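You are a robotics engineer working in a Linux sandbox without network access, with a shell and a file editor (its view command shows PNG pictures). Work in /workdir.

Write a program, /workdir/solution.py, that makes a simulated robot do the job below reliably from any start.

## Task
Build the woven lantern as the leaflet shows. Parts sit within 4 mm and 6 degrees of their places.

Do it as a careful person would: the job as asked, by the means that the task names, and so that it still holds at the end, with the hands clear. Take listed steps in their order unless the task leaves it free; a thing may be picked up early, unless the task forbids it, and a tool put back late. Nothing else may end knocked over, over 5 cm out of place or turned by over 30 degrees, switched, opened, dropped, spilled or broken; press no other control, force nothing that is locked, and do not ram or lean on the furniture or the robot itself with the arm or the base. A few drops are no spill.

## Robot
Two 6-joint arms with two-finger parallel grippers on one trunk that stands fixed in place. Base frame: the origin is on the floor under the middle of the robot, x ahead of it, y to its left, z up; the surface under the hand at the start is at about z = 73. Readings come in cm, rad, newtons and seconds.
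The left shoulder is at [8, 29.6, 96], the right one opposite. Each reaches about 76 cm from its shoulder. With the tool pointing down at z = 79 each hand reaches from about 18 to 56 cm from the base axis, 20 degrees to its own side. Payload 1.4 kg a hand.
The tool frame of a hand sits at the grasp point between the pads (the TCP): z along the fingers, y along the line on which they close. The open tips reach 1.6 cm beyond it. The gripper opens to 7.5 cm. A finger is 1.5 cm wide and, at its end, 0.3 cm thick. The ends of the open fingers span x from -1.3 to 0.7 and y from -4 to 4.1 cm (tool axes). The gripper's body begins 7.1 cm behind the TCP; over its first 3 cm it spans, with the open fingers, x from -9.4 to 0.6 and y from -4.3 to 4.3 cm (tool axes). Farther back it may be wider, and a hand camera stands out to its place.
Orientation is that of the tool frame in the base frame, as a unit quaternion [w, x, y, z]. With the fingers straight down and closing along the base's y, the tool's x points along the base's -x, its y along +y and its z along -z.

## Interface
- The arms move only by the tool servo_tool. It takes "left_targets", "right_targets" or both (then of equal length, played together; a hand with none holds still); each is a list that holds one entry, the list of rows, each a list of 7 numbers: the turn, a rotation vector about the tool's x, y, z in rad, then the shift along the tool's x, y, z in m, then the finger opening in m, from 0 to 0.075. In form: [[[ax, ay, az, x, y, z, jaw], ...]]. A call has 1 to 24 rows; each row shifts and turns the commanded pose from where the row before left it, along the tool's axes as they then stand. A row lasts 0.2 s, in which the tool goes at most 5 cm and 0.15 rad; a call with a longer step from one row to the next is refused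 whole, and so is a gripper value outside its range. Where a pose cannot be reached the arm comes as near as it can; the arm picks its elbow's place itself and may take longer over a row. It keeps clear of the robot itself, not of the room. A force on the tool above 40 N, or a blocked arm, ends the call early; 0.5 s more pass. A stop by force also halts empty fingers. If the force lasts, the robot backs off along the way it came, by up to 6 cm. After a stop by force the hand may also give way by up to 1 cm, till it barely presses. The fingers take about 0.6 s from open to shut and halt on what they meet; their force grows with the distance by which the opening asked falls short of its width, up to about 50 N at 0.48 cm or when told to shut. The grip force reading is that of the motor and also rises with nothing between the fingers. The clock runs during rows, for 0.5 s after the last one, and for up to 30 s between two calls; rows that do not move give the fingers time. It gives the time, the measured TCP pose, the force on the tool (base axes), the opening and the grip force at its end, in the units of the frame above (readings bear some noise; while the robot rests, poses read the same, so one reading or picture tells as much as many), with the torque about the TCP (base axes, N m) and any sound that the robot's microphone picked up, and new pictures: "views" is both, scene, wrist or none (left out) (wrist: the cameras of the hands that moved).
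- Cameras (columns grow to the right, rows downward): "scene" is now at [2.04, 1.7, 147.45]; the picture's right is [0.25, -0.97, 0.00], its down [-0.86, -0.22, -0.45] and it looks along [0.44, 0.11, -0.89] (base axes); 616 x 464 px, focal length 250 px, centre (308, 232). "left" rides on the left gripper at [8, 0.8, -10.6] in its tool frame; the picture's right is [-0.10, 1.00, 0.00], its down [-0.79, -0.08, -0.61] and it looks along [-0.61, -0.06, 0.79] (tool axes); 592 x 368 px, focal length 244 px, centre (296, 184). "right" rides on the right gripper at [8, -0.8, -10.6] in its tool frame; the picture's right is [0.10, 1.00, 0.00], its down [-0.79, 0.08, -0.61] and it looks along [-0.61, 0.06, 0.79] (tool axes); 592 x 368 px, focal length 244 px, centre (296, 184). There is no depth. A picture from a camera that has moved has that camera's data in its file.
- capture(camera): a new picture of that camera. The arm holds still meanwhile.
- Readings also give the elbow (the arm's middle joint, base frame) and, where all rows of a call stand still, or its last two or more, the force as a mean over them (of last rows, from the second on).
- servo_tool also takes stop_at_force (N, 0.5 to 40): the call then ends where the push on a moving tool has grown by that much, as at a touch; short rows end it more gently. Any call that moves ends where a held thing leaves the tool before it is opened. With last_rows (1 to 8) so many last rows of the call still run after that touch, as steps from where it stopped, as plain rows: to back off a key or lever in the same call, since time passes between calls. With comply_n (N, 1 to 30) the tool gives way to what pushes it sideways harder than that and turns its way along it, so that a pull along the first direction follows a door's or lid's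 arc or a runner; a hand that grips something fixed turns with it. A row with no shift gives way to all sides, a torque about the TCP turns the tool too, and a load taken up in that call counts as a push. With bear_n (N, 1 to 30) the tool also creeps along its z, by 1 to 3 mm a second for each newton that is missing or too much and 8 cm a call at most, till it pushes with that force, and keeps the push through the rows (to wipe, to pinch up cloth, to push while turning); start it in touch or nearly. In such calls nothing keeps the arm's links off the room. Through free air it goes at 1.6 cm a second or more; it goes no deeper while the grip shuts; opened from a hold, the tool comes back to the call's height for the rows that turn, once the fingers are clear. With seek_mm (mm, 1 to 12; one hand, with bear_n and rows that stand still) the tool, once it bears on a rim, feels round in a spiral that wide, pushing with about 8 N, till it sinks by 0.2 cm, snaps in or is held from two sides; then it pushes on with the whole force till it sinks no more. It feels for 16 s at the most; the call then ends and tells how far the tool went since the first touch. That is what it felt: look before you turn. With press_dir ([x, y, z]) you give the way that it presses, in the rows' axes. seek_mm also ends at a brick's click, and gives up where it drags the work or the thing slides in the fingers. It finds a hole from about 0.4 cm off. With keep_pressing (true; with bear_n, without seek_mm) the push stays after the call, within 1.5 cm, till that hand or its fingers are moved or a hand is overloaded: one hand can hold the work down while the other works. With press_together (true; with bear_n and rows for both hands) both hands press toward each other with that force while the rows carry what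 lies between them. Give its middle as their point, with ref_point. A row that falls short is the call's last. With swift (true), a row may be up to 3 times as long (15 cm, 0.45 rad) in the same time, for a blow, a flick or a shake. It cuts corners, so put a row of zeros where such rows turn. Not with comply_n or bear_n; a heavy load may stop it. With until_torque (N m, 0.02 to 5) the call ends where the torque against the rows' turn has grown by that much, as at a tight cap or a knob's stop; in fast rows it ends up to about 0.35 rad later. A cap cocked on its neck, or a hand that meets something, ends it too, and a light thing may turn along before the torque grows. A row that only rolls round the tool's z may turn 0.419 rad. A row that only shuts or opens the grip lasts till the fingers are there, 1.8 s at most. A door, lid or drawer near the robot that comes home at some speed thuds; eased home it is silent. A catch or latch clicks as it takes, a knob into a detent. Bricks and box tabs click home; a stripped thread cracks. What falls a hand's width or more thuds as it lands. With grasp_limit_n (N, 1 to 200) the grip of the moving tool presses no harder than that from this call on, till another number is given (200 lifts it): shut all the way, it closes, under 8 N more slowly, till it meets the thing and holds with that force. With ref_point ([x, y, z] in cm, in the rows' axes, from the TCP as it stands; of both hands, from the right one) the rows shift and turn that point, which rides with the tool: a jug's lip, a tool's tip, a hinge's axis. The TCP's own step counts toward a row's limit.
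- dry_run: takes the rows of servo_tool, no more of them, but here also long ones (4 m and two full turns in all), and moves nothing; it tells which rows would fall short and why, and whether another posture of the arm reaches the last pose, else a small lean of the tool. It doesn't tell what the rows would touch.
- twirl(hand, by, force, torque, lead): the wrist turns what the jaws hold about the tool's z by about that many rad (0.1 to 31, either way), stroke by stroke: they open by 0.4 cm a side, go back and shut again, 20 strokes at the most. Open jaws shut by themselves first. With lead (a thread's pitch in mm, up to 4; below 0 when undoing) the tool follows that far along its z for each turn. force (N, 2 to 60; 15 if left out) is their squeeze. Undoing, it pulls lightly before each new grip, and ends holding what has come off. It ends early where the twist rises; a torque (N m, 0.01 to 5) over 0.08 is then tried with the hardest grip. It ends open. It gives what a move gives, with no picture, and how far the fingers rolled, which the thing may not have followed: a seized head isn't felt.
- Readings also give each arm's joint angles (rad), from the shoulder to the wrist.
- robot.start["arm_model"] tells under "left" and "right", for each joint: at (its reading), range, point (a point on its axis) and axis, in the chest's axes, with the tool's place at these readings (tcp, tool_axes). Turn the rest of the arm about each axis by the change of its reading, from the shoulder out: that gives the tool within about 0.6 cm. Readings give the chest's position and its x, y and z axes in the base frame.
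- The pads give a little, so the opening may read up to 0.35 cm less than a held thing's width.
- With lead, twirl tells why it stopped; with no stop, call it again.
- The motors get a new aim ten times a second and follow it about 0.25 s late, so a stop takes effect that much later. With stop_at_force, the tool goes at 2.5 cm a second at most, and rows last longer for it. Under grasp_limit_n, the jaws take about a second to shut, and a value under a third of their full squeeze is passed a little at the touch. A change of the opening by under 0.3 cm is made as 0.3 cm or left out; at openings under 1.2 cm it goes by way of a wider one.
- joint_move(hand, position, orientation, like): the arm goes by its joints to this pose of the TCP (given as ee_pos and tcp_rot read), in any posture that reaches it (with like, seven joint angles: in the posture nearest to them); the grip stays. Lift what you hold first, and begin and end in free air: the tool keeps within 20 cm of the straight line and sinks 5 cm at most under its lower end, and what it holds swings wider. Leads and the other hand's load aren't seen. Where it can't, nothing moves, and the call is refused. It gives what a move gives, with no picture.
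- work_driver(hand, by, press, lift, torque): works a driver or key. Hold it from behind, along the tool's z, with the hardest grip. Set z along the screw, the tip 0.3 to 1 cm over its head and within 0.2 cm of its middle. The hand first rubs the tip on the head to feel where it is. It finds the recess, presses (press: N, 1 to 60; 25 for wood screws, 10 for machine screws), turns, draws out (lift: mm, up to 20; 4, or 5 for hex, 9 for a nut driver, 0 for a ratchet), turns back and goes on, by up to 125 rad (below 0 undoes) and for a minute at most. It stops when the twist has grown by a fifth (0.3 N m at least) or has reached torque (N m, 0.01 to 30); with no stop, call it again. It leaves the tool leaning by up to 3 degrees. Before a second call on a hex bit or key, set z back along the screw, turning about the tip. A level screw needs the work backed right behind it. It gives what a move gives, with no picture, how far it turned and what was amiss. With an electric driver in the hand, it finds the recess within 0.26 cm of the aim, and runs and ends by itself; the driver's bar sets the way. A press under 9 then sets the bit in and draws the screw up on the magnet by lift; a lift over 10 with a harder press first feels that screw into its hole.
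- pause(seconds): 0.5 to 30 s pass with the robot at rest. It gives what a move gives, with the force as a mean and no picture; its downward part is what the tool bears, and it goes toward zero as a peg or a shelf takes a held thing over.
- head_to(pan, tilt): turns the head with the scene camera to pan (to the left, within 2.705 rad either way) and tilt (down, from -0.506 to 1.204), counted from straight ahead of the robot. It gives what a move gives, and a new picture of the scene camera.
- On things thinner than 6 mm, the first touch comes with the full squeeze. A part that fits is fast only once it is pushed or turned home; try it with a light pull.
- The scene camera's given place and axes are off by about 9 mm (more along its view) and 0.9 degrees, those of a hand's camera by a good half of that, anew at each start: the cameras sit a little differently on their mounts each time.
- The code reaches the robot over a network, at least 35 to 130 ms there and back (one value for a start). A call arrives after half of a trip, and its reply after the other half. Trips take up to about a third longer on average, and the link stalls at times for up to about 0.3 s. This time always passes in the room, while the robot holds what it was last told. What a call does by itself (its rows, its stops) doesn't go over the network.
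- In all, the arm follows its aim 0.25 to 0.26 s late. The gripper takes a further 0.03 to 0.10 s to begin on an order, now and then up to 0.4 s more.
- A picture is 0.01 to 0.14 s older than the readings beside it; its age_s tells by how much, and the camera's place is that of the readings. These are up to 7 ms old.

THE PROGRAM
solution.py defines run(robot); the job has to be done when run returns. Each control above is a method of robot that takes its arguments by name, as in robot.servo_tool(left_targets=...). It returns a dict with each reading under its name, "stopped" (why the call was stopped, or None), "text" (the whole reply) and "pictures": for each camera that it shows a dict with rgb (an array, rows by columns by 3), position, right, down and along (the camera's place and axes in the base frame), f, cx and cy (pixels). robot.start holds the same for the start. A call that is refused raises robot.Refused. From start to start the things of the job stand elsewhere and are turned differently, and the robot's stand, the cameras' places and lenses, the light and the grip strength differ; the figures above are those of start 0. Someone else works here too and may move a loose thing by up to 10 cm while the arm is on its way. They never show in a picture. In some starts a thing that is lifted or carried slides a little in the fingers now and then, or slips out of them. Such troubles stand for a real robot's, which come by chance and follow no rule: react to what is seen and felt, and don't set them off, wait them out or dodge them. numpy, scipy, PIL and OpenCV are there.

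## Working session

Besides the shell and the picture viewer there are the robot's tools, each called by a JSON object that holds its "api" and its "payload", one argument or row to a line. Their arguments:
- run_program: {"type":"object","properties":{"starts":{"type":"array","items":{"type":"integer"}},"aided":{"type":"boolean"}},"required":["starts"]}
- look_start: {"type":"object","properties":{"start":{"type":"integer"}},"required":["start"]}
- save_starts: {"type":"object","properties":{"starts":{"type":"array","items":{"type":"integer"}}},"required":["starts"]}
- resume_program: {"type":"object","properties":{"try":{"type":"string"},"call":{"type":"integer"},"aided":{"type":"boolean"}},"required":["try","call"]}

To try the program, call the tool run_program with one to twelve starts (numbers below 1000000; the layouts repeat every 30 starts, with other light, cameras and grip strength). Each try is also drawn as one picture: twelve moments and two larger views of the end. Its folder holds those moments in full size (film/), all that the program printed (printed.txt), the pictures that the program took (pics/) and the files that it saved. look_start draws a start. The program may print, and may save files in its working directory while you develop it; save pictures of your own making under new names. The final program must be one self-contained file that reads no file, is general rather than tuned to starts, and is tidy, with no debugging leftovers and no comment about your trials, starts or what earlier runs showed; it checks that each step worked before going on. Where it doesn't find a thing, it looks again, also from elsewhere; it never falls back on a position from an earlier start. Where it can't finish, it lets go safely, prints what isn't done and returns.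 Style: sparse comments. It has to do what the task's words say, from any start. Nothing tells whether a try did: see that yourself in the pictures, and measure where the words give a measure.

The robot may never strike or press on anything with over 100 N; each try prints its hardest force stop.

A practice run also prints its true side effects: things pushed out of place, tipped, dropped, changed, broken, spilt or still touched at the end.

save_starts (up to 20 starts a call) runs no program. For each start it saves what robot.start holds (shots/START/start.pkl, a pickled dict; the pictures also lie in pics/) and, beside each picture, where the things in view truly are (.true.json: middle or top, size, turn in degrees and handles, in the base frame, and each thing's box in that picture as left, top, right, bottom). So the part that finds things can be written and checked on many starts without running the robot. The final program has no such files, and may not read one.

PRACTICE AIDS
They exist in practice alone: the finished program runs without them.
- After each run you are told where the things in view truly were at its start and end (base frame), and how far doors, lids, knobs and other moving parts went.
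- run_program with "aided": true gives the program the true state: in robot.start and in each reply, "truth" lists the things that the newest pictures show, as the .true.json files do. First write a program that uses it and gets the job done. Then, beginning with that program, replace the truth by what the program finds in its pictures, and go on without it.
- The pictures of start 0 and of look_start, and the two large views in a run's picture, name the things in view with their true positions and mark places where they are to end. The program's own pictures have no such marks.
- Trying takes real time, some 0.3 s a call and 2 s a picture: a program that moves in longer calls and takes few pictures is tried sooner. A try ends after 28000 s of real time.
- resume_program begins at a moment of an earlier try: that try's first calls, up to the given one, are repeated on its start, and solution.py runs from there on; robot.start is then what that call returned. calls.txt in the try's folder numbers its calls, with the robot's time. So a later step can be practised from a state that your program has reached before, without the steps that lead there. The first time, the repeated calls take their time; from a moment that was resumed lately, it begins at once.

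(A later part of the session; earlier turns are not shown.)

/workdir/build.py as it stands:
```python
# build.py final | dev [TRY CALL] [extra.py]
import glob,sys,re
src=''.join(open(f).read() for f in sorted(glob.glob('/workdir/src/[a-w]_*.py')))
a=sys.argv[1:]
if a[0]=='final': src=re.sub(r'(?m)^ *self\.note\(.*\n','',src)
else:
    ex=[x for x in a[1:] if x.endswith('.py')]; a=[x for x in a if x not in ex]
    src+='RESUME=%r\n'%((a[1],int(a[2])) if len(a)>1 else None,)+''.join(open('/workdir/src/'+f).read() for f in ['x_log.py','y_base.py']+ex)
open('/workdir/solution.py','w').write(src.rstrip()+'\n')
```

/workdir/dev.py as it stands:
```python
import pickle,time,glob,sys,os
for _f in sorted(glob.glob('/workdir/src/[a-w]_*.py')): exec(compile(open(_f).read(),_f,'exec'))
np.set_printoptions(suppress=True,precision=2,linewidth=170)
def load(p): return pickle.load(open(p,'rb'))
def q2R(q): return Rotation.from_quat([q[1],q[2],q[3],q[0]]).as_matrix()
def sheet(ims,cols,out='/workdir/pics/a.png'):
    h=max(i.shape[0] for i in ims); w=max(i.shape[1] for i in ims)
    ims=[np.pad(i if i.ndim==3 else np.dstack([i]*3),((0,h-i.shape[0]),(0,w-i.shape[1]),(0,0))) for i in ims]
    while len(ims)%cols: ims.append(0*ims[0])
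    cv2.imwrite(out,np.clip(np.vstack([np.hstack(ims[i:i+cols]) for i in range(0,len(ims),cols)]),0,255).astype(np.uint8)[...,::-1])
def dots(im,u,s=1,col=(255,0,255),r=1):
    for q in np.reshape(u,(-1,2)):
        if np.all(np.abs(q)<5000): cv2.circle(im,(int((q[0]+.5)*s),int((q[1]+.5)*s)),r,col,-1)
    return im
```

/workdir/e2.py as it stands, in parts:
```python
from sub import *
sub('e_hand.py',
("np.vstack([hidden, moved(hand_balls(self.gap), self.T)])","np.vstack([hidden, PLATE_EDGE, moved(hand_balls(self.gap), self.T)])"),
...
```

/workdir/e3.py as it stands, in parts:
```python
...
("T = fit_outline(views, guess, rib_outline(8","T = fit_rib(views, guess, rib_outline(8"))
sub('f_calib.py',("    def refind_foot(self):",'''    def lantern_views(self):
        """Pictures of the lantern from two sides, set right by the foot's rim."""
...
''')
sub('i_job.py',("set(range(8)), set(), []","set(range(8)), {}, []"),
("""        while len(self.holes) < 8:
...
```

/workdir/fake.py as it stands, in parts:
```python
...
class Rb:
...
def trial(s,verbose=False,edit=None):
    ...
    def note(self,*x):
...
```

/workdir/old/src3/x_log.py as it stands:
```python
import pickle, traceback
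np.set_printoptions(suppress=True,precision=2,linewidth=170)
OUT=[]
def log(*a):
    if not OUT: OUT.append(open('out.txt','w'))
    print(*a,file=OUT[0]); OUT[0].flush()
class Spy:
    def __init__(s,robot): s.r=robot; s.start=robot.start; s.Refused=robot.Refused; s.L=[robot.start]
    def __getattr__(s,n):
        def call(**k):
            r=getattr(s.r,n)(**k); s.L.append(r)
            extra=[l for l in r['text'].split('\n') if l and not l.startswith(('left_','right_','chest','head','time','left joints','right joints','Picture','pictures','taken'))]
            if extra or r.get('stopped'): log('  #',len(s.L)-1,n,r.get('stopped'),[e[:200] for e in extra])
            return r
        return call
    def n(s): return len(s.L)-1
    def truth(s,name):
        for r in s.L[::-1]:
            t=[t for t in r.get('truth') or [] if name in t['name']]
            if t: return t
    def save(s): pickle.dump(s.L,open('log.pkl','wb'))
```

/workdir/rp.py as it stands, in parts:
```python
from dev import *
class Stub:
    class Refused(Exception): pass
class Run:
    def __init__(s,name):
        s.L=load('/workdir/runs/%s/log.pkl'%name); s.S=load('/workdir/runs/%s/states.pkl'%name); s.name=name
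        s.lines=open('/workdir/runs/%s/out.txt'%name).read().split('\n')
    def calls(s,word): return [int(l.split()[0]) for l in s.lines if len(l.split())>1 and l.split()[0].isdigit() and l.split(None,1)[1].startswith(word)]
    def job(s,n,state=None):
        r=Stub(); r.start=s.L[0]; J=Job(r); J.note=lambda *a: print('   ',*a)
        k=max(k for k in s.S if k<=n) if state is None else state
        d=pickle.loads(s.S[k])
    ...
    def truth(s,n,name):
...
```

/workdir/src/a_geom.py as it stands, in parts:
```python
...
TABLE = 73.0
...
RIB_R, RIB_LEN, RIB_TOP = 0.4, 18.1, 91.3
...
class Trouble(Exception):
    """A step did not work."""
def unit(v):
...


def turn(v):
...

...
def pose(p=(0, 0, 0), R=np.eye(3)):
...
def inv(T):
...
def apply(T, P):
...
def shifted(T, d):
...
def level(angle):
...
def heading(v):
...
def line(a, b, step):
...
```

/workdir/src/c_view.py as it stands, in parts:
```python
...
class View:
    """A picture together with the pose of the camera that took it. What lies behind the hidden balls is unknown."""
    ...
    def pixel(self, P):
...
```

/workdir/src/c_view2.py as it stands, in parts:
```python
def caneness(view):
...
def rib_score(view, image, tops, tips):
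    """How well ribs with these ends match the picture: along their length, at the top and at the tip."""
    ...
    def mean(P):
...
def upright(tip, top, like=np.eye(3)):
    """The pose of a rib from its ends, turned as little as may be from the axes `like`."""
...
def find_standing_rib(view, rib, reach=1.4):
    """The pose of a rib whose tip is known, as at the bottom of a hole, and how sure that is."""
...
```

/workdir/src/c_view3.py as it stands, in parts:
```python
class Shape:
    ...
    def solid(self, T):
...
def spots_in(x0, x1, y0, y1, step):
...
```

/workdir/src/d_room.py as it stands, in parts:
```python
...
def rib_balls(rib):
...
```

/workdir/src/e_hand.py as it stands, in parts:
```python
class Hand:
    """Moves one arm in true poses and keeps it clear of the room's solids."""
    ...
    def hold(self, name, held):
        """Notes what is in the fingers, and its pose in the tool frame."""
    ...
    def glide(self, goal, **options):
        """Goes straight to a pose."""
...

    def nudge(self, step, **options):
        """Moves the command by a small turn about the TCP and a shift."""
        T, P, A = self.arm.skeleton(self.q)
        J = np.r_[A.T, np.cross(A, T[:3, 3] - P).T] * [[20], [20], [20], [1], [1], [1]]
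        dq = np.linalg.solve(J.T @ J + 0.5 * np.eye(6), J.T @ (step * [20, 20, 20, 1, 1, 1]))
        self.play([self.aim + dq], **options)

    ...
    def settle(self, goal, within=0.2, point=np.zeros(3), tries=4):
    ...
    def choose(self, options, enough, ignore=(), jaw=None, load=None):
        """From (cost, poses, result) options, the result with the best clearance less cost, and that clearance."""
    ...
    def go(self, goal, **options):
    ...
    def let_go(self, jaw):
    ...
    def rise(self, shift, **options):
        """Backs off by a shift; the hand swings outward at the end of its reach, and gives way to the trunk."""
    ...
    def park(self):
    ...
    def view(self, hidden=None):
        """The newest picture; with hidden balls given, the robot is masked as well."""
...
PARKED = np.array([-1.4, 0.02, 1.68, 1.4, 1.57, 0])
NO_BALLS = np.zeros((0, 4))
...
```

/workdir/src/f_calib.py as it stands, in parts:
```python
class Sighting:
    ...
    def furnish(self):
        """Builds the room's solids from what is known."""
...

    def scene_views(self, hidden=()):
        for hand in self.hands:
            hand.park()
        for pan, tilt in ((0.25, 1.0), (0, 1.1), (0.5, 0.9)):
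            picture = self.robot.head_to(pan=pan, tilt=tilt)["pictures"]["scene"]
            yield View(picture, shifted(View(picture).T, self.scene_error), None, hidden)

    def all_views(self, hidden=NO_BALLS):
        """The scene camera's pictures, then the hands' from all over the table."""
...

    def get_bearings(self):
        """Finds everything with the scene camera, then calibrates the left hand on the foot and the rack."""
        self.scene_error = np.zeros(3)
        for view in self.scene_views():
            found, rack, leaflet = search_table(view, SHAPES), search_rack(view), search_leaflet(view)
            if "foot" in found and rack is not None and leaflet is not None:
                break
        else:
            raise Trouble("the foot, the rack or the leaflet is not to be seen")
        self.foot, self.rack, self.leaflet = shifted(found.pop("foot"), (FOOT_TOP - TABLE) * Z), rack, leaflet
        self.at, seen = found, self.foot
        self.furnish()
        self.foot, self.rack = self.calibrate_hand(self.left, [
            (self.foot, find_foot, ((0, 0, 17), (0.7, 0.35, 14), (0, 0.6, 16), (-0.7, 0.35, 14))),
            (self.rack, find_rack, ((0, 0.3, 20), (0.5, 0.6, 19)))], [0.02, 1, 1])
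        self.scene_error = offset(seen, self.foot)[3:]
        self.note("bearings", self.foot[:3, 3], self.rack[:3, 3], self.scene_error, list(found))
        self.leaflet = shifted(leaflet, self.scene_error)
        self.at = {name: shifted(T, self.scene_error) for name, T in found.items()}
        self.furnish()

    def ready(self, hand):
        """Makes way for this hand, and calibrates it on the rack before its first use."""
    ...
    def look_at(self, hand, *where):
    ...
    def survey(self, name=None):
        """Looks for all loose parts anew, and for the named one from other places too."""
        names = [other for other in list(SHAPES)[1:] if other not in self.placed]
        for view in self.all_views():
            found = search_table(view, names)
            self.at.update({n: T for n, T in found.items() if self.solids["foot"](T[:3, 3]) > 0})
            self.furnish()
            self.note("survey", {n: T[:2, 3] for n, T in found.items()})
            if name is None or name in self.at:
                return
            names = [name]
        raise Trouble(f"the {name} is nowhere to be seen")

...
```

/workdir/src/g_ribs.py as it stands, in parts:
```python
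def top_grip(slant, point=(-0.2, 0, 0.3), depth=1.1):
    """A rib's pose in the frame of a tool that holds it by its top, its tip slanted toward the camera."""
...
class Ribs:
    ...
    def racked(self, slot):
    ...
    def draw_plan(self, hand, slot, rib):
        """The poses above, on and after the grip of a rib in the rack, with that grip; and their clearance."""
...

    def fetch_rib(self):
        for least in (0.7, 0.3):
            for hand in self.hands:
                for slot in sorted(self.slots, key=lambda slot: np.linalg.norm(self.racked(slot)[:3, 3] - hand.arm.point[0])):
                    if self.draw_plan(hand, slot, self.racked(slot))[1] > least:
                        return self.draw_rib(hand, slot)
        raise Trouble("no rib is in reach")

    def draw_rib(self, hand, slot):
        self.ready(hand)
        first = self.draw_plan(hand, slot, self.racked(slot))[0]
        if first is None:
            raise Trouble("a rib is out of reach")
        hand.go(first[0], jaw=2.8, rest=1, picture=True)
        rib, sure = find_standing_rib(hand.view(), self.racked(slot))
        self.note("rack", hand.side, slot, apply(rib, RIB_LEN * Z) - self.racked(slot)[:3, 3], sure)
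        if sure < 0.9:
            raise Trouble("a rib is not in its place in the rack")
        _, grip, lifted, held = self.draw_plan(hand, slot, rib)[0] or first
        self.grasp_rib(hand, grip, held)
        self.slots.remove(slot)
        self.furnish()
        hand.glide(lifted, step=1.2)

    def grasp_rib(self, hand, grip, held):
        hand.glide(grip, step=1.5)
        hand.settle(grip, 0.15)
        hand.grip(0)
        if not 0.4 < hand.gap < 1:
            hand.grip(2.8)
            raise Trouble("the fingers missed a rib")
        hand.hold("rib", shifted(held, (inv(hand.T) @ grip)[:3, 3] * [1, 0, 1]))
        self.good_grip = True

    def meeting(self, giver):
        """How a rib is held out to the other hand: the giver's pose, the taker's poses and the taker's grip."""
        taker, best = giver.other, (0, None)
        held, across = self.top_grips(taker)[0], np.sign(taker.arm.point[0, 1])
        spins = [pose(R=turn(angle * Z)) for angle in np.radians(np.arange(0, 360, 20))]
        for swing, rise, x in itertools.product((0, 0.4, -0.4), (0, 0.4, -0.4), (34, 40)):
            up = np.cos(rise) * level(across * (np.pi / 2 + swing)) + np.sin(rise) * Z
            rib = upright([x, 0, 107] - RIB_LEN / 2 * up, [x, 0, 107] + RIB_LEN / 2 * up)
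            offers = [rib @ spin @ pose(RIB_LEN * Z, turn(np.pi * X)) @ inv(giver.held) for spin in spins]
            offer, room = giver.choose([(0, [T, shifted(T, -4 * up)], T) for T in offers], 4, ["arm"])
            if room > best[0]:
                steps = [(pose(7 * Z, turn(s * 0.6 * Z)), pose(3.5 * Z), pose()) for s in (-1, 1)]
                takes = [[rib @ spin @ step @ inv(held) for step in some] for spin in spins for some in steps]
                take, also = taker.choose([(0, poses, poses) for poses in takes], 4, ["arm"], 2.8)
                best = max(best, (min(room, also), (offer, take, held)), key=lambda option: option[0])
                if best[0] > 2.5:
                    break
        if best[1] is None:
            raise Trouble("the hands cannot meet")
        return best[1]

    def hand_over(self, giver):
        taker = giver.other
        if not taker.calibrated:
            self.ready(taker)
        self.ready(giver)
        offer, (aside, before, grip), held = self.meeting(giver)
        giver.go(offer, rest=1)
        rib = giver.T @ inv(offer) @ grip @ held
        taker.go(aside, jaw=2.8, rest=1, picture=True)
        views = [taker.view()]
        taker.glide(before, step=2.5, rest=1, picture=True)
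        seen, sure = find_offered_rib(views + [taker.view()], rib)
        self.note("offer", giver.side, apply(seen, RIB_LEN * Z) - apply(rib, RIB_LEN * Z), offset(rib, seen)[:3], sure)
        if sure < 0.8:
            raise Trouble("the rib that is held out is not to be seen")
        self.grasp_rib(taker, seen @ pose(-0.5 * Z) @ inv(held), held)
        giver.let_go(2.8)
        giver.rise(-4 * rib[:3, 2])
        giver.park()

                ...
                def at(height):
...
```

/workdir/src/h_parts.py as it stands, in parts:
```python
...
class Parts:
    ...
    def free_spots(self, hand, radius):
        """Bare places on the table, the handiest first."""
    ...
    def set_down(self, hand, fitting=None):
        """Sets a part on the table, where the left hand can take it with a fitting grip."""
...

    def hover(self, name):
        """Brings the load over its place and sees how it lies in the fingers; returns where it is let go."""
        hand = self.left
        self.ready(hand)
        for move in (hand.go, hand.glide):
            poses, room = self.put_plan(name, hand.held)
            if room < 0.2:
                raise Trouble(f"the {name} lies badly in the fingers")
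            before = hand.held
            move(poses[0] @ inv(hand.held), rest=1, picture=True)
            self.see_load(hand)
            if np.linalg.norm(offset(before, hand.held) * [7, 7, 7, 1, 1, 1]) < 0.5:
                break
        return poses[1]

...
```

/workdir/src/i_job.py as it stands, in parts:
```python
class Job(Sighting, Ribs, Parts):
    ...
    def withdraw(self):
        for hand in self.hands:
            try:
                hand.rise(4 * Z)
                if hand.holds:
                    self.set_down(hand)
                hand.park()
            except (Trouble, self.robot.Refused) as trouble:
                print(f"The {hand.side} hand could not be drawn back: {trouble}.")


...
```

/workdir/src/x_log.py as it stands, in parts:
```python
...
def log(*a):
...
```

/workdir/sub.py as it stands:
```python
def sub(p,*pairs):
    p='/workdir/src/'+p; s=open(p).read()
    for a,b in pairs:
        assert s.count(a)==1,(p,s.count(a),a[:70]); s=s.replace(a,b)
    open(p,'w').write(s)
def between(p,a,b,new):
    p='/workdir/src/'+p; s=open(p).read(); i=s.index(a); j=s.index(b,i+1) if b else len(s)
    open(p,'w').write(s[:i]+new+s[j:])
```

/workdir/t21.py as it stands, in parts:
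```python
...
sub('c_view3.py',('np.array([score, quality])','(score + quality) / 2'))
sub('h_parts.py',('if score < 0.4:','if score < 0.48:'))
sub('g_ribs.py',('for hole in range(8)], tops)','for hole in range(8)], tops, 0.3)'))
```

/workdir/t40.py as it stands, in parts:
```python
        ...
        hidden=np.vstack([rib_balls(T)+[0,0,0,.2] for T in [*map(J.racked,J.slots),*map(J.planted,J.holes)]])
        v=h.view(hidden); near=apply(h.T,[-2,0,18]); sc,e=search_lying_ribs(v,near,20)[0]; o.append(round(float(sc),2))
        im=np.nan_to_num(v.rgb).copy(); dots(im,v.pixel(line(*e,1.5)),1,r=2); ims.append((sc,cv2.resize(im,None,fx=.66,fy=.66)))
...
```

View /workdir/pics/a.png

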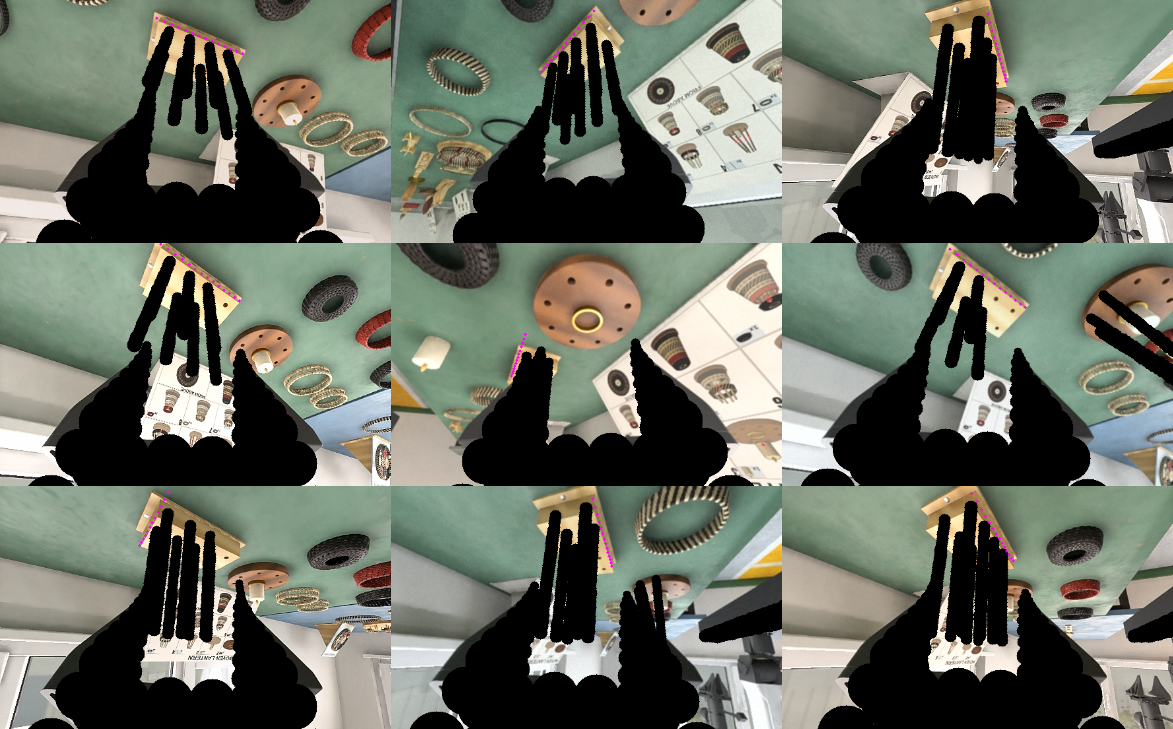

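```bash
cd /workdir && python3 - <<'EOF'
from sub import *
between('c_view2.py','def search_lying_ribs','def find_hole','''def bare_cane(view):
    return caneness(view) * (view.green < 10)


def search_lying_rib(view, near, reach):
    """The best line of cane near a place: its match, and its ends as if it lay on the table."""
    steps, image, lines = np.arange(-reach - 10, reach + 10, 0.2), bare_cane(view).astype(np.float32), []
    grid = np.stack(np.meshgrid(steps, steps, [0]), -1)[:, :, 0]
    for yaw in np.arange(0, np.pi, 0.03):
        P = [*near[:2], TABLE + RIB_R] + grid @ turn(yaw * Z).T
        flat = cv2.remap(image, view.pixel(P).astype(np.float32), None, cv2.INTER_LINEAR, borderValue=np.nan)
        ridge = np.fmax((flat + np.roll(flat, 1, 0)) / 2 - np.maximum(np.roll(flat, 5, 0), np.roll(flat, -4, 0)), 0)
        score = cv2.blur(ridge, (int(RIB_LEN / 0.2), 1)) * (np.linalg.norm(grid, axis=-1) < reach) * (P[..., 0] > 12)
        lines.append((score.max(), P.reshape(-1, 3)[score.argmax()] + np.outer([-0.5, 0.5], RIB_LEN * level(yaw))))
    return max(lines, key=lambda found: found[0])


def find_lying_rib(views, near):
    """The pose of a rib that lies or leans near a place, from pictures from several sides, and its match."""
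    scores, ends = zip(*(search_lying_rib(view, near, 7) for view in views))
    planes = [(score * unit(np.cross(*(pair - view.eye))), view.eye) for view, score, pair in zip(views, scores, ends)]
    first = ends[np.argmax(scores)]

    def misses(x):
        pair = x.reshape(2, 3)
        return np.r_[np.ravel([(pair - eye) @ normal for normal, eye in planes]), 0.02 * (pair - first).ravel()]

    tip, top = least_squares(misses, first.ravel(), loss="soft_l1", f_scale=0.05).x.reshape(2, 3)
    up, half = unit(top - tip), RIB_LEN / 2
    middles = (tip + top) / 2 + np.arange(-6, 6, 0.1)[:, None] * up
    matches = [rib_score(view, bare_cane(view), middles + half * up, middles - half * up) for view in views]
    length, *at_ends = np.mean(matches, 0)
    best = np.argmax(4 * length + sum(at_ends))
    return upright(middles[best] - half * up, middles[best] + half * up), length[best]


''')
EOF
sed -i 's/search_lying_ribs(v,near,20)\[0\]/search_lying_rib(v,near,20)/' t40.py; python3 t40.py
cat > t35.py <<'EOF'
from rp import *
ims=[]
for name in ('028_start35','028_start37'):
    R=Run(name); n=max(R.S); J=R.job(n)
    hidden=np.vstack([rib_balls(T) for T in [*map(J.racked,J.slots),*map(J.planted,J.holes)]])
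    cs=R.calls('lying'); ft=np.array(R.truth(n,'foot')[0]['centre']); err=(J.foot[:3,3]-ft)*[1,1,0]
    for i in range(0,len(cs),3):
        ls=[[l for l in R.lines if l.startswith('%d lying'%m)][0] for m in cs[i:i+3]]
        views=[getattr(R.job(m),l.split()[2]).view(hidden) for m,l in zip(cs[i:i+3],ls)]
        t=eval(ls[0].split(None,3)[3]); c=np.array(t['centre'])+err
        T,q=find_lying_rib(views,c+[2,-2,0]); print(name,ls[0].split()[2],round(q,2),apply(T,RIB_LEN/2*Z)-c,np.degrees(np.arccos(T[2,2])).round(),t['tilt'],[round(float(search_lying_rib(v,c,7)[0]),2) for v in views])
        for v in views:
            im=np.nan_to_num(v.rgb).copy(); dots(im,v.pixel(apply(T,[0*Z,RIB_LEN*Z])),1,r=3); ims.append(cv2.resize(im[:300,100:500],None,fx=.5,fy=.5))
sheet(ims,6)
EOF
python3 t35.py
```

```text
029_start50 [0.21, 0.31, 0.24, 0.28, 0.15, 0.25]
027_start83 [0.32, 0.34, 0.25, 0.24, 0.12, 0.17, 0.27, 0.11, 0.1, 0.16]
026_start48 [0.23, 0.34, 0.26, 0.26, 0.1, 0.18, 0.26, 0.22, 0.2, 0.22]
025_start31 [0.22, 0.29, 0.22, 0.29, 0.15, 0.12, 0.35, 0.18, 0.21, 0.25]
028_start35 left 0.63 [-0.18  0.15  0.14] 76.0 76 [0.84, 0.81, 0.88]
028_start35 left 0.46 [-0.13 -0.18 -0.15] 90.0 90 [0.61, 0.49, 0.49]
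028_start35 right 0.42 [-0.98 -1.83 -0.66] 90.0 90 [0.81, 0.88, 0.82]
028_start37 left 0.55 [-0.5   0.24 -0.22] 90.0 90 [0.74, 0.82, 0.8]
028_start37 left 0.43 [-0.07 -0.1  -0.09] 88.0 90 [0.88, 0.65, 0.71]
028_start37 right 0.33 [-0.29  1.27  0.22] 96.0 88 [0.64, 0.64, 0.68]
```

View /workdir/pics/a.png

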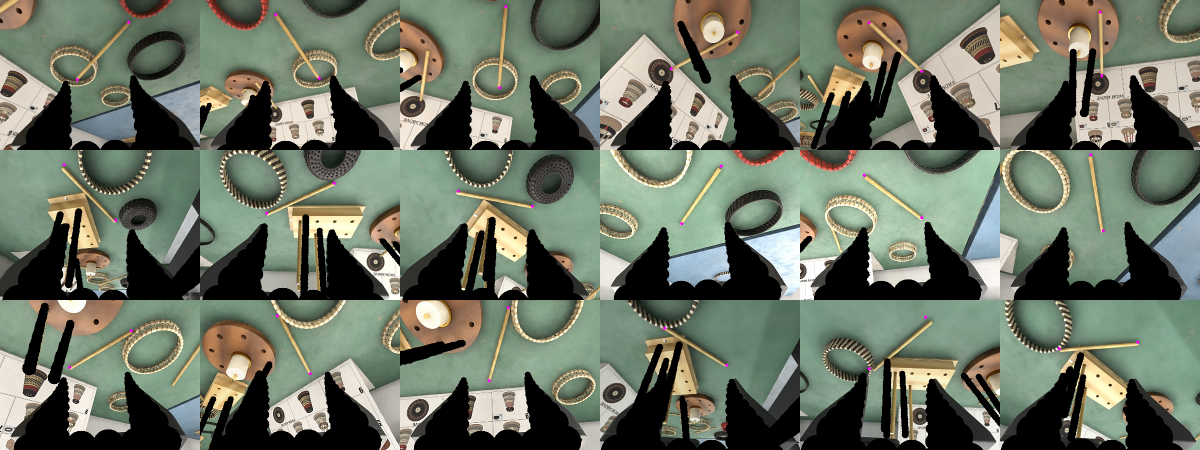

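```bash
cd /workdir && cat > t36.py <<'EOF'
from rp import *
R=Run('029_start59'); ims=[]
for n,slot in ((163,0),(191,5),(217,4)):
    J=R.job(n); v=J.left.view(); rib=J.racked(slot); T,s=find_standing_rib(v,rib); print(s,apply(T,RIB_LEN*Z)-apply(rib,RIB_LEN*Z))
    im=v.rgb.copy(); dots(im,v.pixel(apply(rib,line(3*Z,RIB_LEN*Z,2))),0,r=1); dots(im,v.pixel(apply(T,line(3*Z,RIB_LEN*Z,2))),1,r=1); ims.append(cv2.resize(im[:230,190:400],None,fx=2,fy=2))
sheet(ims,3)
EOF
python3 t36.py
```

```text
1.9250111015354778 [ 0.24 -0.44 -0.01]
1.9843360368404612 [ 0.34 -0.12 -0.  ]
1.9945630157453793 [ 1.23 -1.42 -0.09]
```

View /workdir/pics/a.png

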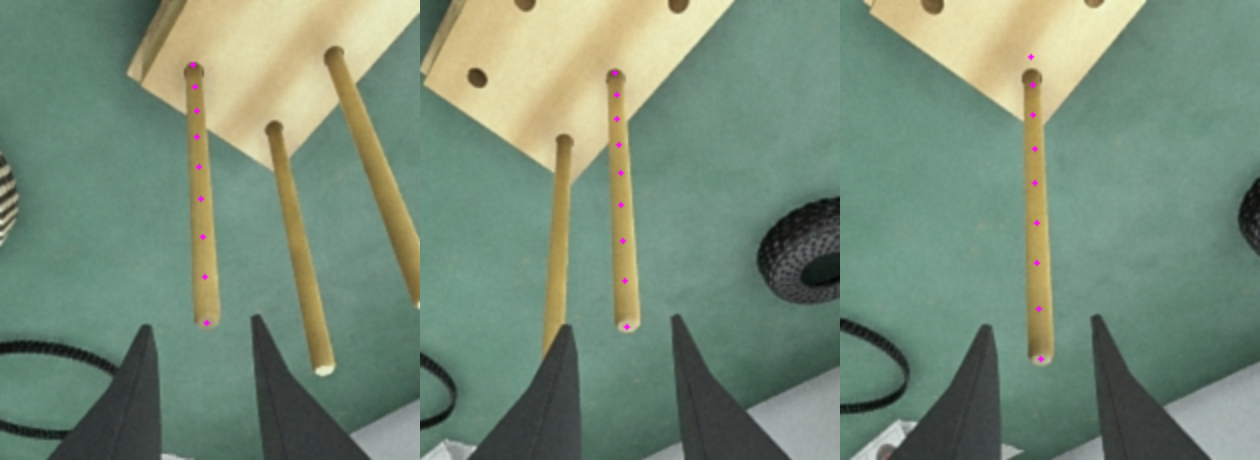

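```bash
cd /workdir && python3 - <<'EOF'
from sub import *
sub('c_view2.py',('middles[best] + half * up), length[best]','middles[best] + half * up), min(np.median(scores), 1.3 * length[best])'))
between('f_calib.py','    def scene_views(self','    def get_bearings','''    def scene_views(self):
        for hand in self.hands:
            hand.park()
        for pan, tilt in ((0.25, 1.0), (0, 1.1), (0.5, 0.9)):
            picture = self.robot.head_to(pan=pan, tilt=tilt)["pictures"]["scene"]
            yield View(picture, shifted(View(picture).T, self.scene_error))

    def table_views(self, hidden=NO_BALLS):
        """The hands' pictures from all over the table, each with the spot that it is aimed at; the middle first."""
        for spot in sorted(spots_in(22, 60, -30, 62, 18), key=lambda spot: np.linalg.norm(spot[:2] - [38, 10])):
            hand = self.left if spot[1] > -20 else self.right
            self.ready(hand)
            if self.look_at(hand, spot, 0, 0.1, 22):
                yield hand.view(hidden), spot

''')
sub('f_calib.py',('for view in self.all_views():','for view in itertools.chain(self.scene_views(), (view for view, _ in self.table_views())):'))
between('g_ribs.py','    def fetch_rib(self):','    def meeting(self','''    def fetch_rib(self):
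        if len(self.slots) + len(self.holes) < 8 and self.fetch_stray(6 if self.slots else None):
            return
        self.slots = self.slots or set(range(8))
        self.furnish()
        for least, hand in itertools.product((0.7, 0.3), self.hands):
            for slot in sorted(self.slots, key=lambda slot: np.linalg.norm(self.racked(slot)[:3, 3] - hand.arm.point[0])):
                if self.draw_plan(hand, slot, self.racked(slot))[1] > least and self.draw_rib(hand, slot):
                    return
        raise Trouble("no rib is to be found in reach")

    def draw_rib(self, hand, slot):
        """Draws the rib from this slot of the rack, if there is one."""
        self.ready(hand)
        first = self.draw_plan(hand, slot, self.racked(slot))[0]
        if first is None:
            return False
        hand.go(first[0], jaw=2.8, rest=1, picture=True)
        rib, sure = find_standing_rib(hand.view(), self.racked(slot))
        self.note("rack", hand.side, slot, apply(rib, RIB_LEN * Z) - self.racked(slot)[:3, 3], sure)
        if sure > 0.9:
            _, grip, lifted, held = self.draw_plan(hand, slot, rib)[0] or first
            self.grasp_rib(hand, grip, held)
            hand.glide(lifted, step=1.2)
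        self.slots.remove(slot)
        self.furnish()
        return sure > 0.9

    def grasp_rib(self, hand, grip, held, lying=False):
        hand.glide(shifted(grip, lying * Z), step=1.5)
        hand.settle(shifted(grip, lying * Z), 0.15)
        if lying:
            hand.nudge(np.r_[0, 0, 0, -1.3 * Z], step=0.5)
        hand.grip(0)
        if not 0.4 < hand.gap < 1:
            hand.grip(2.8)
            raise Trouble("the fingers missed a rib")
        hand.hold("rib", shifted(held, (inv(hand.T) @ grip)[:3, 3] * [1, 0, 1]))
        self.good_grip = not lying

    def fetch_stray(self, looks):
        """Searches the table for a rib that has fallen, and picks it up."""
        standing = np.vstack([NO_BALLS, *map(rib_balls, [*map(self.racked, self.slots), *map(self.planted, self.holes)])])
        for view, spot in itertools.islice(self.table_views(standing), looks):
            score, ends = search_lying_rib(view, spot, 18)
            near = ends.mean(0)
            self.note("stray?", spot[:2], round(score, 2), near[:2])
            for hand in sorted(self.hands, key=lambda hand: np.linalg.norm(near - hand.arm.point[0])) * int(score > 0.36):
                self.ready(hand)
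                sides = (0.7, 0.3, 18), (-0.7, 0.3, 18), (0, -0.2, 18)
                views = [hand.view(standing) for side in sides if self.look_at(hand, near, *side)]
                rib, sure = find_lying_rib(views, near) if len(views) > 1 else (None, 0)
                plan, room = hand.choose(self.stray_options(hand, rib), 1, ["table", "arm"], 2.4) if sure > 0.38 else (None, 0)
                self.note("stray", hand.side, round(sure, 2), round(room, 2), rib is not None and apply(rib, [0 * Z, RIB_LEN * Z]).ravel())
                if room > 0.1:
                    grip, held, way_out = plan
                    hand.go(shifted(grip, 5 * Z), jaw=2.4)
                    self.grasp_rib(hand, grip, held, lying=True)
                    hand.glide(shifted(grip, way_out + 0.4 * Z), step=1)
                    hand.rise(5 * Z)
                    return True
        return False

    def stray_options(self, hand, rib):
        """Grips from above on a fallen rib, each with the shift along it that draws it from under the planted ones."""
        middle = apply(rib, RIB_LEN / 2 * Z)
        cage = [self.solids["table"], *(self.solids["rib", hole] for hole in self.holes)]
        for up in (rib[:3, 2], -rib[:3, 2]):
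            swept = line(middle - RIB_LEN / 2 * up, middle + RIB_LEN / 2 * up, 0.5) + np.arange(2, 18, 0.5)[:, None, None] * Z
            pull = next((d for d in range(0, 18, 2) if min(solid(swept + d * up).min() for solid in cage) > RIB_R), 18)
            for depth, tilt, flip, spin in itertools.product((3, 5.5, 8), (0, 0.35, -0.35, 0.7, -0.7), (1, -1), (0, 0.35, -0.35)):
                side = flip * unit(np.cross(Z, up))
                held = top_grip(flip * (np.pi / 2 + tilt), (0, 0, 1.1 + 0.8 * abs(tilt)), depth)
                grip = pose(middle - RIB_LEN / 2 * up, np.c_[np.cross(side, up), side, up] @ turn(spin * Z)) @ inv(held)
                poses = [shifted(grip, d * up + height * Z) for d in {0, pull / 2, pull} for height in (1, 5)]
                yield 0.03 * (depth + pull) + 0.4 * abs(tilt) + abs(spin), poses, (grip, held, pull * up)

''')
sub('g_ribs.py',('[T, shifted(T, -4 * up)]','[T, T @ pose(-4 * Z)]'),('giver.rise(-4 * rib[:3, 2])','giver.rise(-4 * giver.T[:3, 2])'))
sub('h_parts.py',('''    def hover(self, name):''','''    def lay_down_rib(self, hand):
        options = []
        for spot, yaw, lean in itertools.product(self.free_spots(hand, 6)[:40:5], np.arange(0, 6.2, 0.8), (1.5, 1, 0.5, 0)):
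            for spin in np.arange(4) * np.pi / 2:
                tool = pose(spot + Z, turn(lean * level(yaw)) @ turn(spin * Z)) @ inv(hand.held)
                options.append((-0.5 * lean, [tool], tool))
        tool, room = hand.choose(options, 0.5)
        if room < 0.2:
            raise Trouble("there is no place to lay the rib down")
        hand.go(tool)
        hand.let_go(3)
        hand.rise(4 * Z)

    def hover(self, name):'''))
sub('i_job.py',('''                if hand.holds:
                    self.set_down(hand)
''','''                if hand.holds:
                    (self.lay_down_rib if hand.holds == "rib" else self.set_down)(hand)
'''))
EOF
cat > t41.py <<'EOF'
# kinematic test of stray pick-up + hand-over on random lying ribs
import fake
from fake import *
s=int(sys.argv[1]); rng=np.random.default_rng(s)
def build(J):
    J.get_bearings(); J.placed=['candle']; del J.at['candle']; J.holes={0:0,1:0,7:0,2:0}; J.slots={4,5,6}; J.furnish(); J.right.calibrated=True
    for k in range(12):
        while True:
            on=k%4==3
            c=J.foot[:3,3]+rng.uniform(3,6)*level(rng.uniform(0,7))+.4*Z if on else np.array([rng.uniform(20,60),rng.uniform(-25,45),73.4]); d=level(rng.uniform(0,7)); rib=upright(c-9.05*d,c+9.05*d)
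            if min(so(rib_balls(rib)[:,:3]).min() for so in J.solids.values())>0.35: break
        G['search_lying_rib']=lambda v,sp,r:(0.7*(np.linalg.norm(sp-c)<r),np.array([c-9*d,c+9*d])); G['find_lying_rib']=lambda v,n:(rib,.7)
        out=[]; Job.note=lambda s,*x: out.append('%s %.1f'%(x[1][0],x[3])) if x[0]=='stray' else out.append('H') if x[0]=='offer' else 0
        t=time.time()
        try:
            ok=J.fetch_stray(None)
            if ok:
                if J.left.holds: J.hand_over(J.left)
                J.hand_over(J.right)
                if k%4==0: J.lay_down_rib(J.left); out.append('laid')
        except Trouble as e: ok=e
        for h in J.hands: h.hold(None,None); h.read=h.aim=PARKED
        print(s,c,np.degrees(heading(d)).round(),ok,out[:6],'%ds'%(time.time()-t),flush=True)
Job.build=build
trial(s)
EOF
export OMP_NUM_THREADS=1; (python3 t41.py 5 > /tmp/a.txt 2>&1 &  python3 t41.py 23 > /tmp/b.txt 2>&1; wait); cat /tmp/a.txt /tmp/b.txt | cut -c1-170
```

```text
Traceback (most recent call last):
  File "/workdir/t41.py", line 25, in <module>
    trial(s)
    ~~~~~^^^
  File "/workdir/fake.py", line 61, in trial
    try: J.build()
         ~~~~~~~^^
  File "/workdir/t41.py", line 16, in build
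    ok=J.fetch_stray(None)
  File "/workdir/src/g_ribs.py", line 109, in fetch_stray
    self.grasp_rib(hand, grip, held, lying=True)
    ~~~~~~~~~~~~~~^^^^^^^^^^^^^^^^^^^^^^^^^^^^^^
  File "/workdir/src/g_ribs.py", line 84, in grasp_rib
    hand.nudge(np.r_[0, 0, 0, -1.3 * Z], step=0.5)
    ~~~~~~~~~~^^^^^^^^^^^^^^^^^^^^^^^^^^^^^^^^^^^^
TypeError: Hand.nudge() got multiple values for argument 'step'
Traceback (most recent call last):
  File "/workdir/t41.py", line 25, in <module>
    trial(s)
    ~~~~~^^^
  File "/workdir/fake.py", line 61, in trial
    try: J.build()
         ~~~~~~~^^
  File "/workdir/t41.py", line 16, in build
    ok=J.fetch_stray(None)
  File "/workdir/src/g_ribs.py", line 109, in fetch_stray
    self.grasp_rib(hand, grip, held, lying=True)
    ~~~~~~~~~~~~~~^^^^^^^^^^^^^^^^^^^^^^^^^^^^^^
  File "/workdir/src/g_ribs.py", line 84, in grasp_rib
    hand.nudge(np.r_[0, 0, 0, -1.3 * Z], step=0.5)
    ~~~~~~~~~~^^^^^^^^^^^^^^^^^^^^^^^^^^^^^^^^^^^^
TypeError: Hand.nudge() got multiple values for argument 'step'
```

```bash
cd /workdir && python3 - <<'EOF'
from sub import *
sub('e_hand.py',('def nudge(self, step, **options):','def nudge(self, move, **options):'),('J.T @ (step * [20, 20, 20, 1, 1, 1])','J.T @ (move * [20, 20, 20, 1, 1, 1])'))
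EOF
export OMP_NUM_THREADS=1; (python3 t41.py 5 > /tmp/a.txt 2>&1 &  python3 t41.py 23 > /tmp/b.txt 2>&1; wait); cat /tmp/a.txt /tmp/b.txt | cut -c1-170
```

```text
Still running in the background as job /tmp/bash_jobs.1000/7c2b928b6537 (pid 7926).
```

```bash
cat /tmp/a.txt /tmp/b.txt | cut -c1-170
```

```text
5 [ 47.07 -20.74  73.4 ] -137.0 True ['r 5.4', 'H', 'laid'] 2s
5 [ 48.3  -24.92  73.4 ] -158.0 True ['r 6.8', 'H'] 1s
5 [29.61 26.9  73.4 ] -90.0 True ['l 5.4', 'H', 'H'] 2s
23 [22.55  6.83 73.4 ] 121.0 True ['l 2.7', 'H', 'H', 'laid'] 6s
23 [26.4   9.85 73.4 ] -61.0 True ['l 3.5', 'H', 'H'] 1s
23 [24.42  6.87 73.4 ] 133.0 True ['l 3.6', 'H', 'H'] 2s
```

```bash
cd /workdir && kill -- -$(cat /tmp/bash_jobs.1000/7c2b928b6537/pid); pkill -f t41.py; sed -i 's/for so in J.solids.values())>0.35/for n,so in J.solids.items() if not(on and n=="foot"))>0.35/' t41.py; export OMP_NUM_THREADS=1; (timeout 300 python3 t41.py 5 > /tmp/a.txt 2>&1 & timeout 300 python3 t41.py 23 > /tmp/b.txt 2>&1; wait); cat /tmp/a.txt /tmp/b.txt | cut -c1-170
```

```text
5 [ 47.07 -20.74  73.4 ] -137.0 True ['r 5.4', 'H', 'laid'] 2s
5 [ 48.3  -24.92  73.4 ] -158.0 True ['r 6.8', 'H'] 1s
5 [29.61 26.9  73.4 ] -90.0 True ['l 5.4', 'H', 'H'] 2s
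5 [47.31 23.56 75.4 ] -74.0 True ['l 0.8', 'H', 'H'] 3s
5 [33.09 44.22 73.4 ] 75.0 True ['l 1.9', 'H', 'H', 'laid'] 4s
5 [25.59 11.9  73.4 ] 104.0 True ['l 3.2', 'H', 'H'] 1s
5 [ 22.29 -24.81  73.4 ] 78.0 True ['r 1.4', 'H'] 2s
5 [42.49 15.23 75.4 ] -64.0 True ['l 0.8', 'H', 'H'] 3s
5 [ 20.23 -22.27  73.4 ] 60.0 True ['r 1.0', 'H', 'laid'] 4s
5 [ 28.55 -10.77  73.4 ] 20.0 True ['r 2.0', 'H'] 2s
5 [47.21 29.97 73.4 ] 17.0 True ['l 2.8', 'H', 'H'] 2s
5 [46.31 14.58 75.4 ] -145.0 True ['l 0.9', 'H', 'H'] 1s
5  33s
23 [22.55  6.83 73.4 ] 121.0 True ['l 2.7', 'H', 'H', 'laid'] 7s
23 [26.4   9.85 73.4 ] -61.0 True ['l 3.5', 'H', 'H'] 2s
23 [24.42  6.87 73.4 ] 133.0 True ['l 3.6', 'H', 'H'] 2s
23 [54.9  10.79 75.4 ] 124.0 True ['l 0.5', 'H', 'H'] 4s
23 [25.25 25.29 73.4 ] -173.0 True ['l 4.8', 'H', 'H', 'laid'] 7s
23 [ 41.1  -22.45  73.4 ] -74.0 True ['r 2.1', 'H'] 2s
23 [ 59.76 -14.93  73.4 ] -92.0 True ['r 2.6', 'H'] 3s
23 [50.6   4.59 75.4 ] 22.0 True ['l 1.1', 'H', 'H'] 2s
23 [39.42 14.35 73.4 ] 116.0 True ['l 1.0', 'H', 'H', 'laid'] 5s
23 [28.74 22.28 73.4 ] -159.0 True ['l 4.1', 'H', 'H'] 2s
23 [ 32.36 -13.79  73.4 ] -166.0 True ['r 0.9', 'H'] 2s
23 [48.21  7.4  75.4 ] -82.0 True ['l 0.9', 'H', 'H'] 3s
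23  47s
```

```bash
cd /workdir && cat > src/z_slip.py <<'EOF'
# dev: lets go of chosen things on purpose. (name, nth hold, nth play, share of the way)
SLIPS=[[('rib',2,2,0.5),('rib',5,3,0),('black band',1,2,0.4),('striped band',1,3,0)],
       [('candle',1,2,0),('rib',1,2,0),('rib',4,2,0.7),('wide openwork band',1,2,0.8),('crown',1,2,0.3)]]
_play,_hold=Hand.play,Hand.hold; CNT={'play':0}
def hold(s,name,held):
    if name and name!=getattr(s,'holds',None) and not(name=='rib' and s.other.holds): CNT[name]=CNT.get(name,0)+1; CNT['play']=0
    _hold(s,name,held)
def play(s,aims,*a,**k):
    if s.holds and len(aims):
        CNT['play']+=1
        for name,n,p,u in SLIPS[int(s.robot.start['left_ee_pos'][0]*100)%2 if WHICH is None else WHICH(s.robot)]:
            if (name,n,p)==(s.holds,CNT[s.holds],CNT['play']):
                if u: _play(s,[s.aim+u*(aims[0]-s.aim)])
                j=s.jaw; w=0.6 if name=='crown' else s.gap+0.8
                s.robot.servo_tool(**{s.side+'_targets':[[[0]*6+[w/100]]*4+[[0]*6+[j/100]]*3]}); log(s.robot.n(),'SLIP',name,s.T[:3,3])
                _play(s,[],rest=1)
    _play(s,aims,*a,**k)
Hand.play,Hand.hold=play,hold
WHICH=lambda robot: int(os.getcwd().rsplit('start',1)[-1].split('/')[0])%2 if 'start' in os.getcwd() else 0
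EOF
ls runs/029_start50 runs/029_start59; python3 - <<'EOF'
import pickle
for s in (6,13,21,26): 
    d=pickle.load(open(f'/workdir/shots/{s}/start.pkl','rb')); print(s,d['left_ee_pos'],d['right_ee_pos'],d['head pan, tilt'] if 'head pan, tilt' in d else list(d)[:30])
EOF
```

```text
runs/029_start50:
calls.txt
film
film.png
log.pkl
out.txt
pics
printed.txt
solution.py
states.pkl

runs/029_start59:
calls.txt
film
film.png
log.pkl
out.txt
pics
printed.txt
solution.py
states.pkl
6 [26.82, 5.08, 96.61] [29.14, -16.1, 100.39] [0.182, 1.066]
13 [31.69, 10.49, 96.6] [37.11, -20.75, 96.58] [0.049, 1.086]
21 [25.74, 9.03, 99.96] [29.4, -16.08, 100.28] [0.293, 1.147]
26 [28.68, 17.06, 99.78] [26.19, -7.77, 99.11] [0.323, 1.131]
```

```bash
cd /workdir && sed -i "s/^WHICH=.*/WHICH=lambda robot: int(robot.start['left_ee_pos'][0]>29)/" src/z_slip.py && python3 build.py dev z_slip.py
```

```text
(no output)
```

{"api": "run_program", "payload": {
  "starts": [66,73],
  "aided": true
}}

```text
start 66: the program ran to its end; ended at 1368 s after 546 calls; force stops 0; side effects: none; picture: runs/031_start66/film.png
truly, at the start (base frame, cm): drilled lantern foot middle [41.8, 13.3, 74.5], turned 84.0 degrees; battery candle middle [27.1, 11.9, 76.3], turned 164.0 degrees; cane rib middle [40.5, -6.7, 82.5], turned 90.0 degrees; cane rib middle [40.5, -10.9, 82.5], turned 90.0 degrees; cane rib middle [40.5, -15.1, 82.5], turned 90.0 degrees; cane rib middle [40.5, -19.3, 82.5], turned 90.0 degrees; cane rib middle [45.5, -6.7, 82.5], turned 90.0 degrees; cane rib middle [45.5, -10.9, 82.5], turned 90.0 degrees; cane rib middle [45.5, -15.1, 82.5], turned 90.0 degrees; cane rib middle [45.5, -19.3, 82.5], turned 90.0 degrees; black lantern band middle [27.9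, 50.1, 74.5], turned -107.0 degrees; wide openwork band middle [46.0, 30.7, 74.5], turned -178.0 degrees; striped lantern band middle [36.0, -32.2, 74.5], turned 50.0 degrees; narrow openwork band middle [49.9, 49.7, 74.5], turned 28.0 degrees; red lantern band middle [24.8, 28.6, 74.5], turned -81.0 degrees; black lantern crown middle [24.0, -9.2, 74.3], turned 166.0 degrees
truly, at the end (base frame, cm): drilled lantern foot middle [41.8, 13.3, 74.5], turned 84.0 degrees; battery candle middle [41.8, 13.4, 78.5], turned -156.0 degrees; cane rib middle [46.4, 12.8, 82.5], turned 103.0 degrees; cane rib middle [44.7, 9.9, 82.5], turned -16.0 degrees; cane rib middle [41.4, 8.8, 82.5], turned -61.0 degrees; cane rib middle [45.3, 16.2, 82.5], turned -129.0 degrees; cane rib middle [37.2, 13.7, 82.5], turned -155.0 degrees; cane rib middle [38.9, 16.9, 82.5], turned -102.0 degrees; cane rib middle [38.2, 10.5, 82.5], turned -128.0 degrees; cane rib middle [42.2, 17.9, 82.5], turned -84.0 degrees; black lantern band middle [41.2, 45.3, 76.0], turned -126.0 degrees; wide openwork band middle [46.0, 30.7, 74.5], turned -178.0 degrees; striped lantern band middle [36.0, -32.2, 74.5], turned 50.0 degrees; narrow openwork band middle [49.9, 49.7, 74.5], turned 28.0 degrees; red lantern band middle [24.8, 28.6, 74.5], turned -81.0 degrees; black lantern crown middle [24.0, -9.2, 74.3], turned 166.0 degrees
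Not finished: the black band is nowhere to be seen. Ribs missing: 0; parts missing: black band, wide openwork band, striped band, narrow openwork band, red band, crown.

start 73: the program ran to its end; ended at 269 s after 91 calls; force stops 0; side effects: none; picture: runs/031_start73/film.png
truly, at the start (base frame, cm): drilled lantern foot middle [46.6, 19.1, 74.5], turned -96.0 degrees; battery candle middle [38.8, 4.6, 76.3], turned -16.0 degrees; cane rib middle [45.5, -1.7, 82.5], turned 90.0 degrees; cane rib middle [45.5, -5.9, 82.5], turned 90.0 degrees; cane rib middle [45.5, -10.1, 82.5], turned 90.0 degrees; cane rib middle [45.5, -14.3, 82.5], turned 90.0 degrees; cane rib middle [50.5, -1.7, 82.5], turned 90.0 degrees; cane rib middle [50.5, -5.9, 82.5], turned 90.0 degrees; cane rib middle [50.5, -10.1, 82.5], turned 90.0 degrees; cane rib middle [50.5, -14.3, 82.5], turned 90.0 degrees; black lantern band middle [32.1, 56.4, 74.5], turned -103.0 degrees; wide openwork band middle [51.3, 37.0, 74.5], turned -94.0 degrees; striped lantern band middle [31.1, -29.9, 74.5], turned -76.0 degrees; narrow openwork band middle [54.8, 57.7, 74.5], turned 150.0 degrees; red lantern band middle [35.6, 37.7, 74.5], turned -154.0 degrees; black lantern crown middle [27.8, -5.4, 74.3], turned 19.0 degrees
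truly, at the end (base frame, cm): drilled lantern foot middle [46.6, 19.1, 74.5], turned -96.0 degrees; battery candle middle [45.2, 19.6, 77.9], turned 45.0 degrees; cane rib middle [45.5, -1.7, 82.5], turned 90.0 degrees; cane rib middle [45.5, -5.9, 82.5], turned 90.0 degrees; cane rib middle [45.5, -10.1, 82.5], turned 90.0 degrees; cane rib middle [45.5, -14.3, 82.5], turned 90.0 degrees; cane rib middle [50.5, -1.7, 82.5], turned 90.0 degrees; cane rib middle [50.5, -5.9, 82.5], turned 90.0 degrees; cane rib middle [50.5, -10.1, 82.5], turned 90.0 degrees; cane rib middle [50.5, -14.3, 82.5], turned 90.0 degrees; black lantern band middle [32.1, 56.4, 74.5], turned -103.0 degrees; wide openwork band middle [51.3, 37.0, 74.5], turned -94.0 degrees; striped lantern band middle [31.1, -29.9, 74.5], turned -76.0 degrees; narrow openwork band middle [54.8, 57.7, 74.5], turned 150.0 degrees; red lantern band middle [35.6, 37.7, 74.5], turned -154.0 degrees; black lantern crown middle [27.8, -5.4, 74.3], turned 19.0 degrees
Not finished: the candle is out of reach. Ribs missing: 8; parts missing: candle, black band, wide openwork band, striped band, narrow openwork band, red band, crown.
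```

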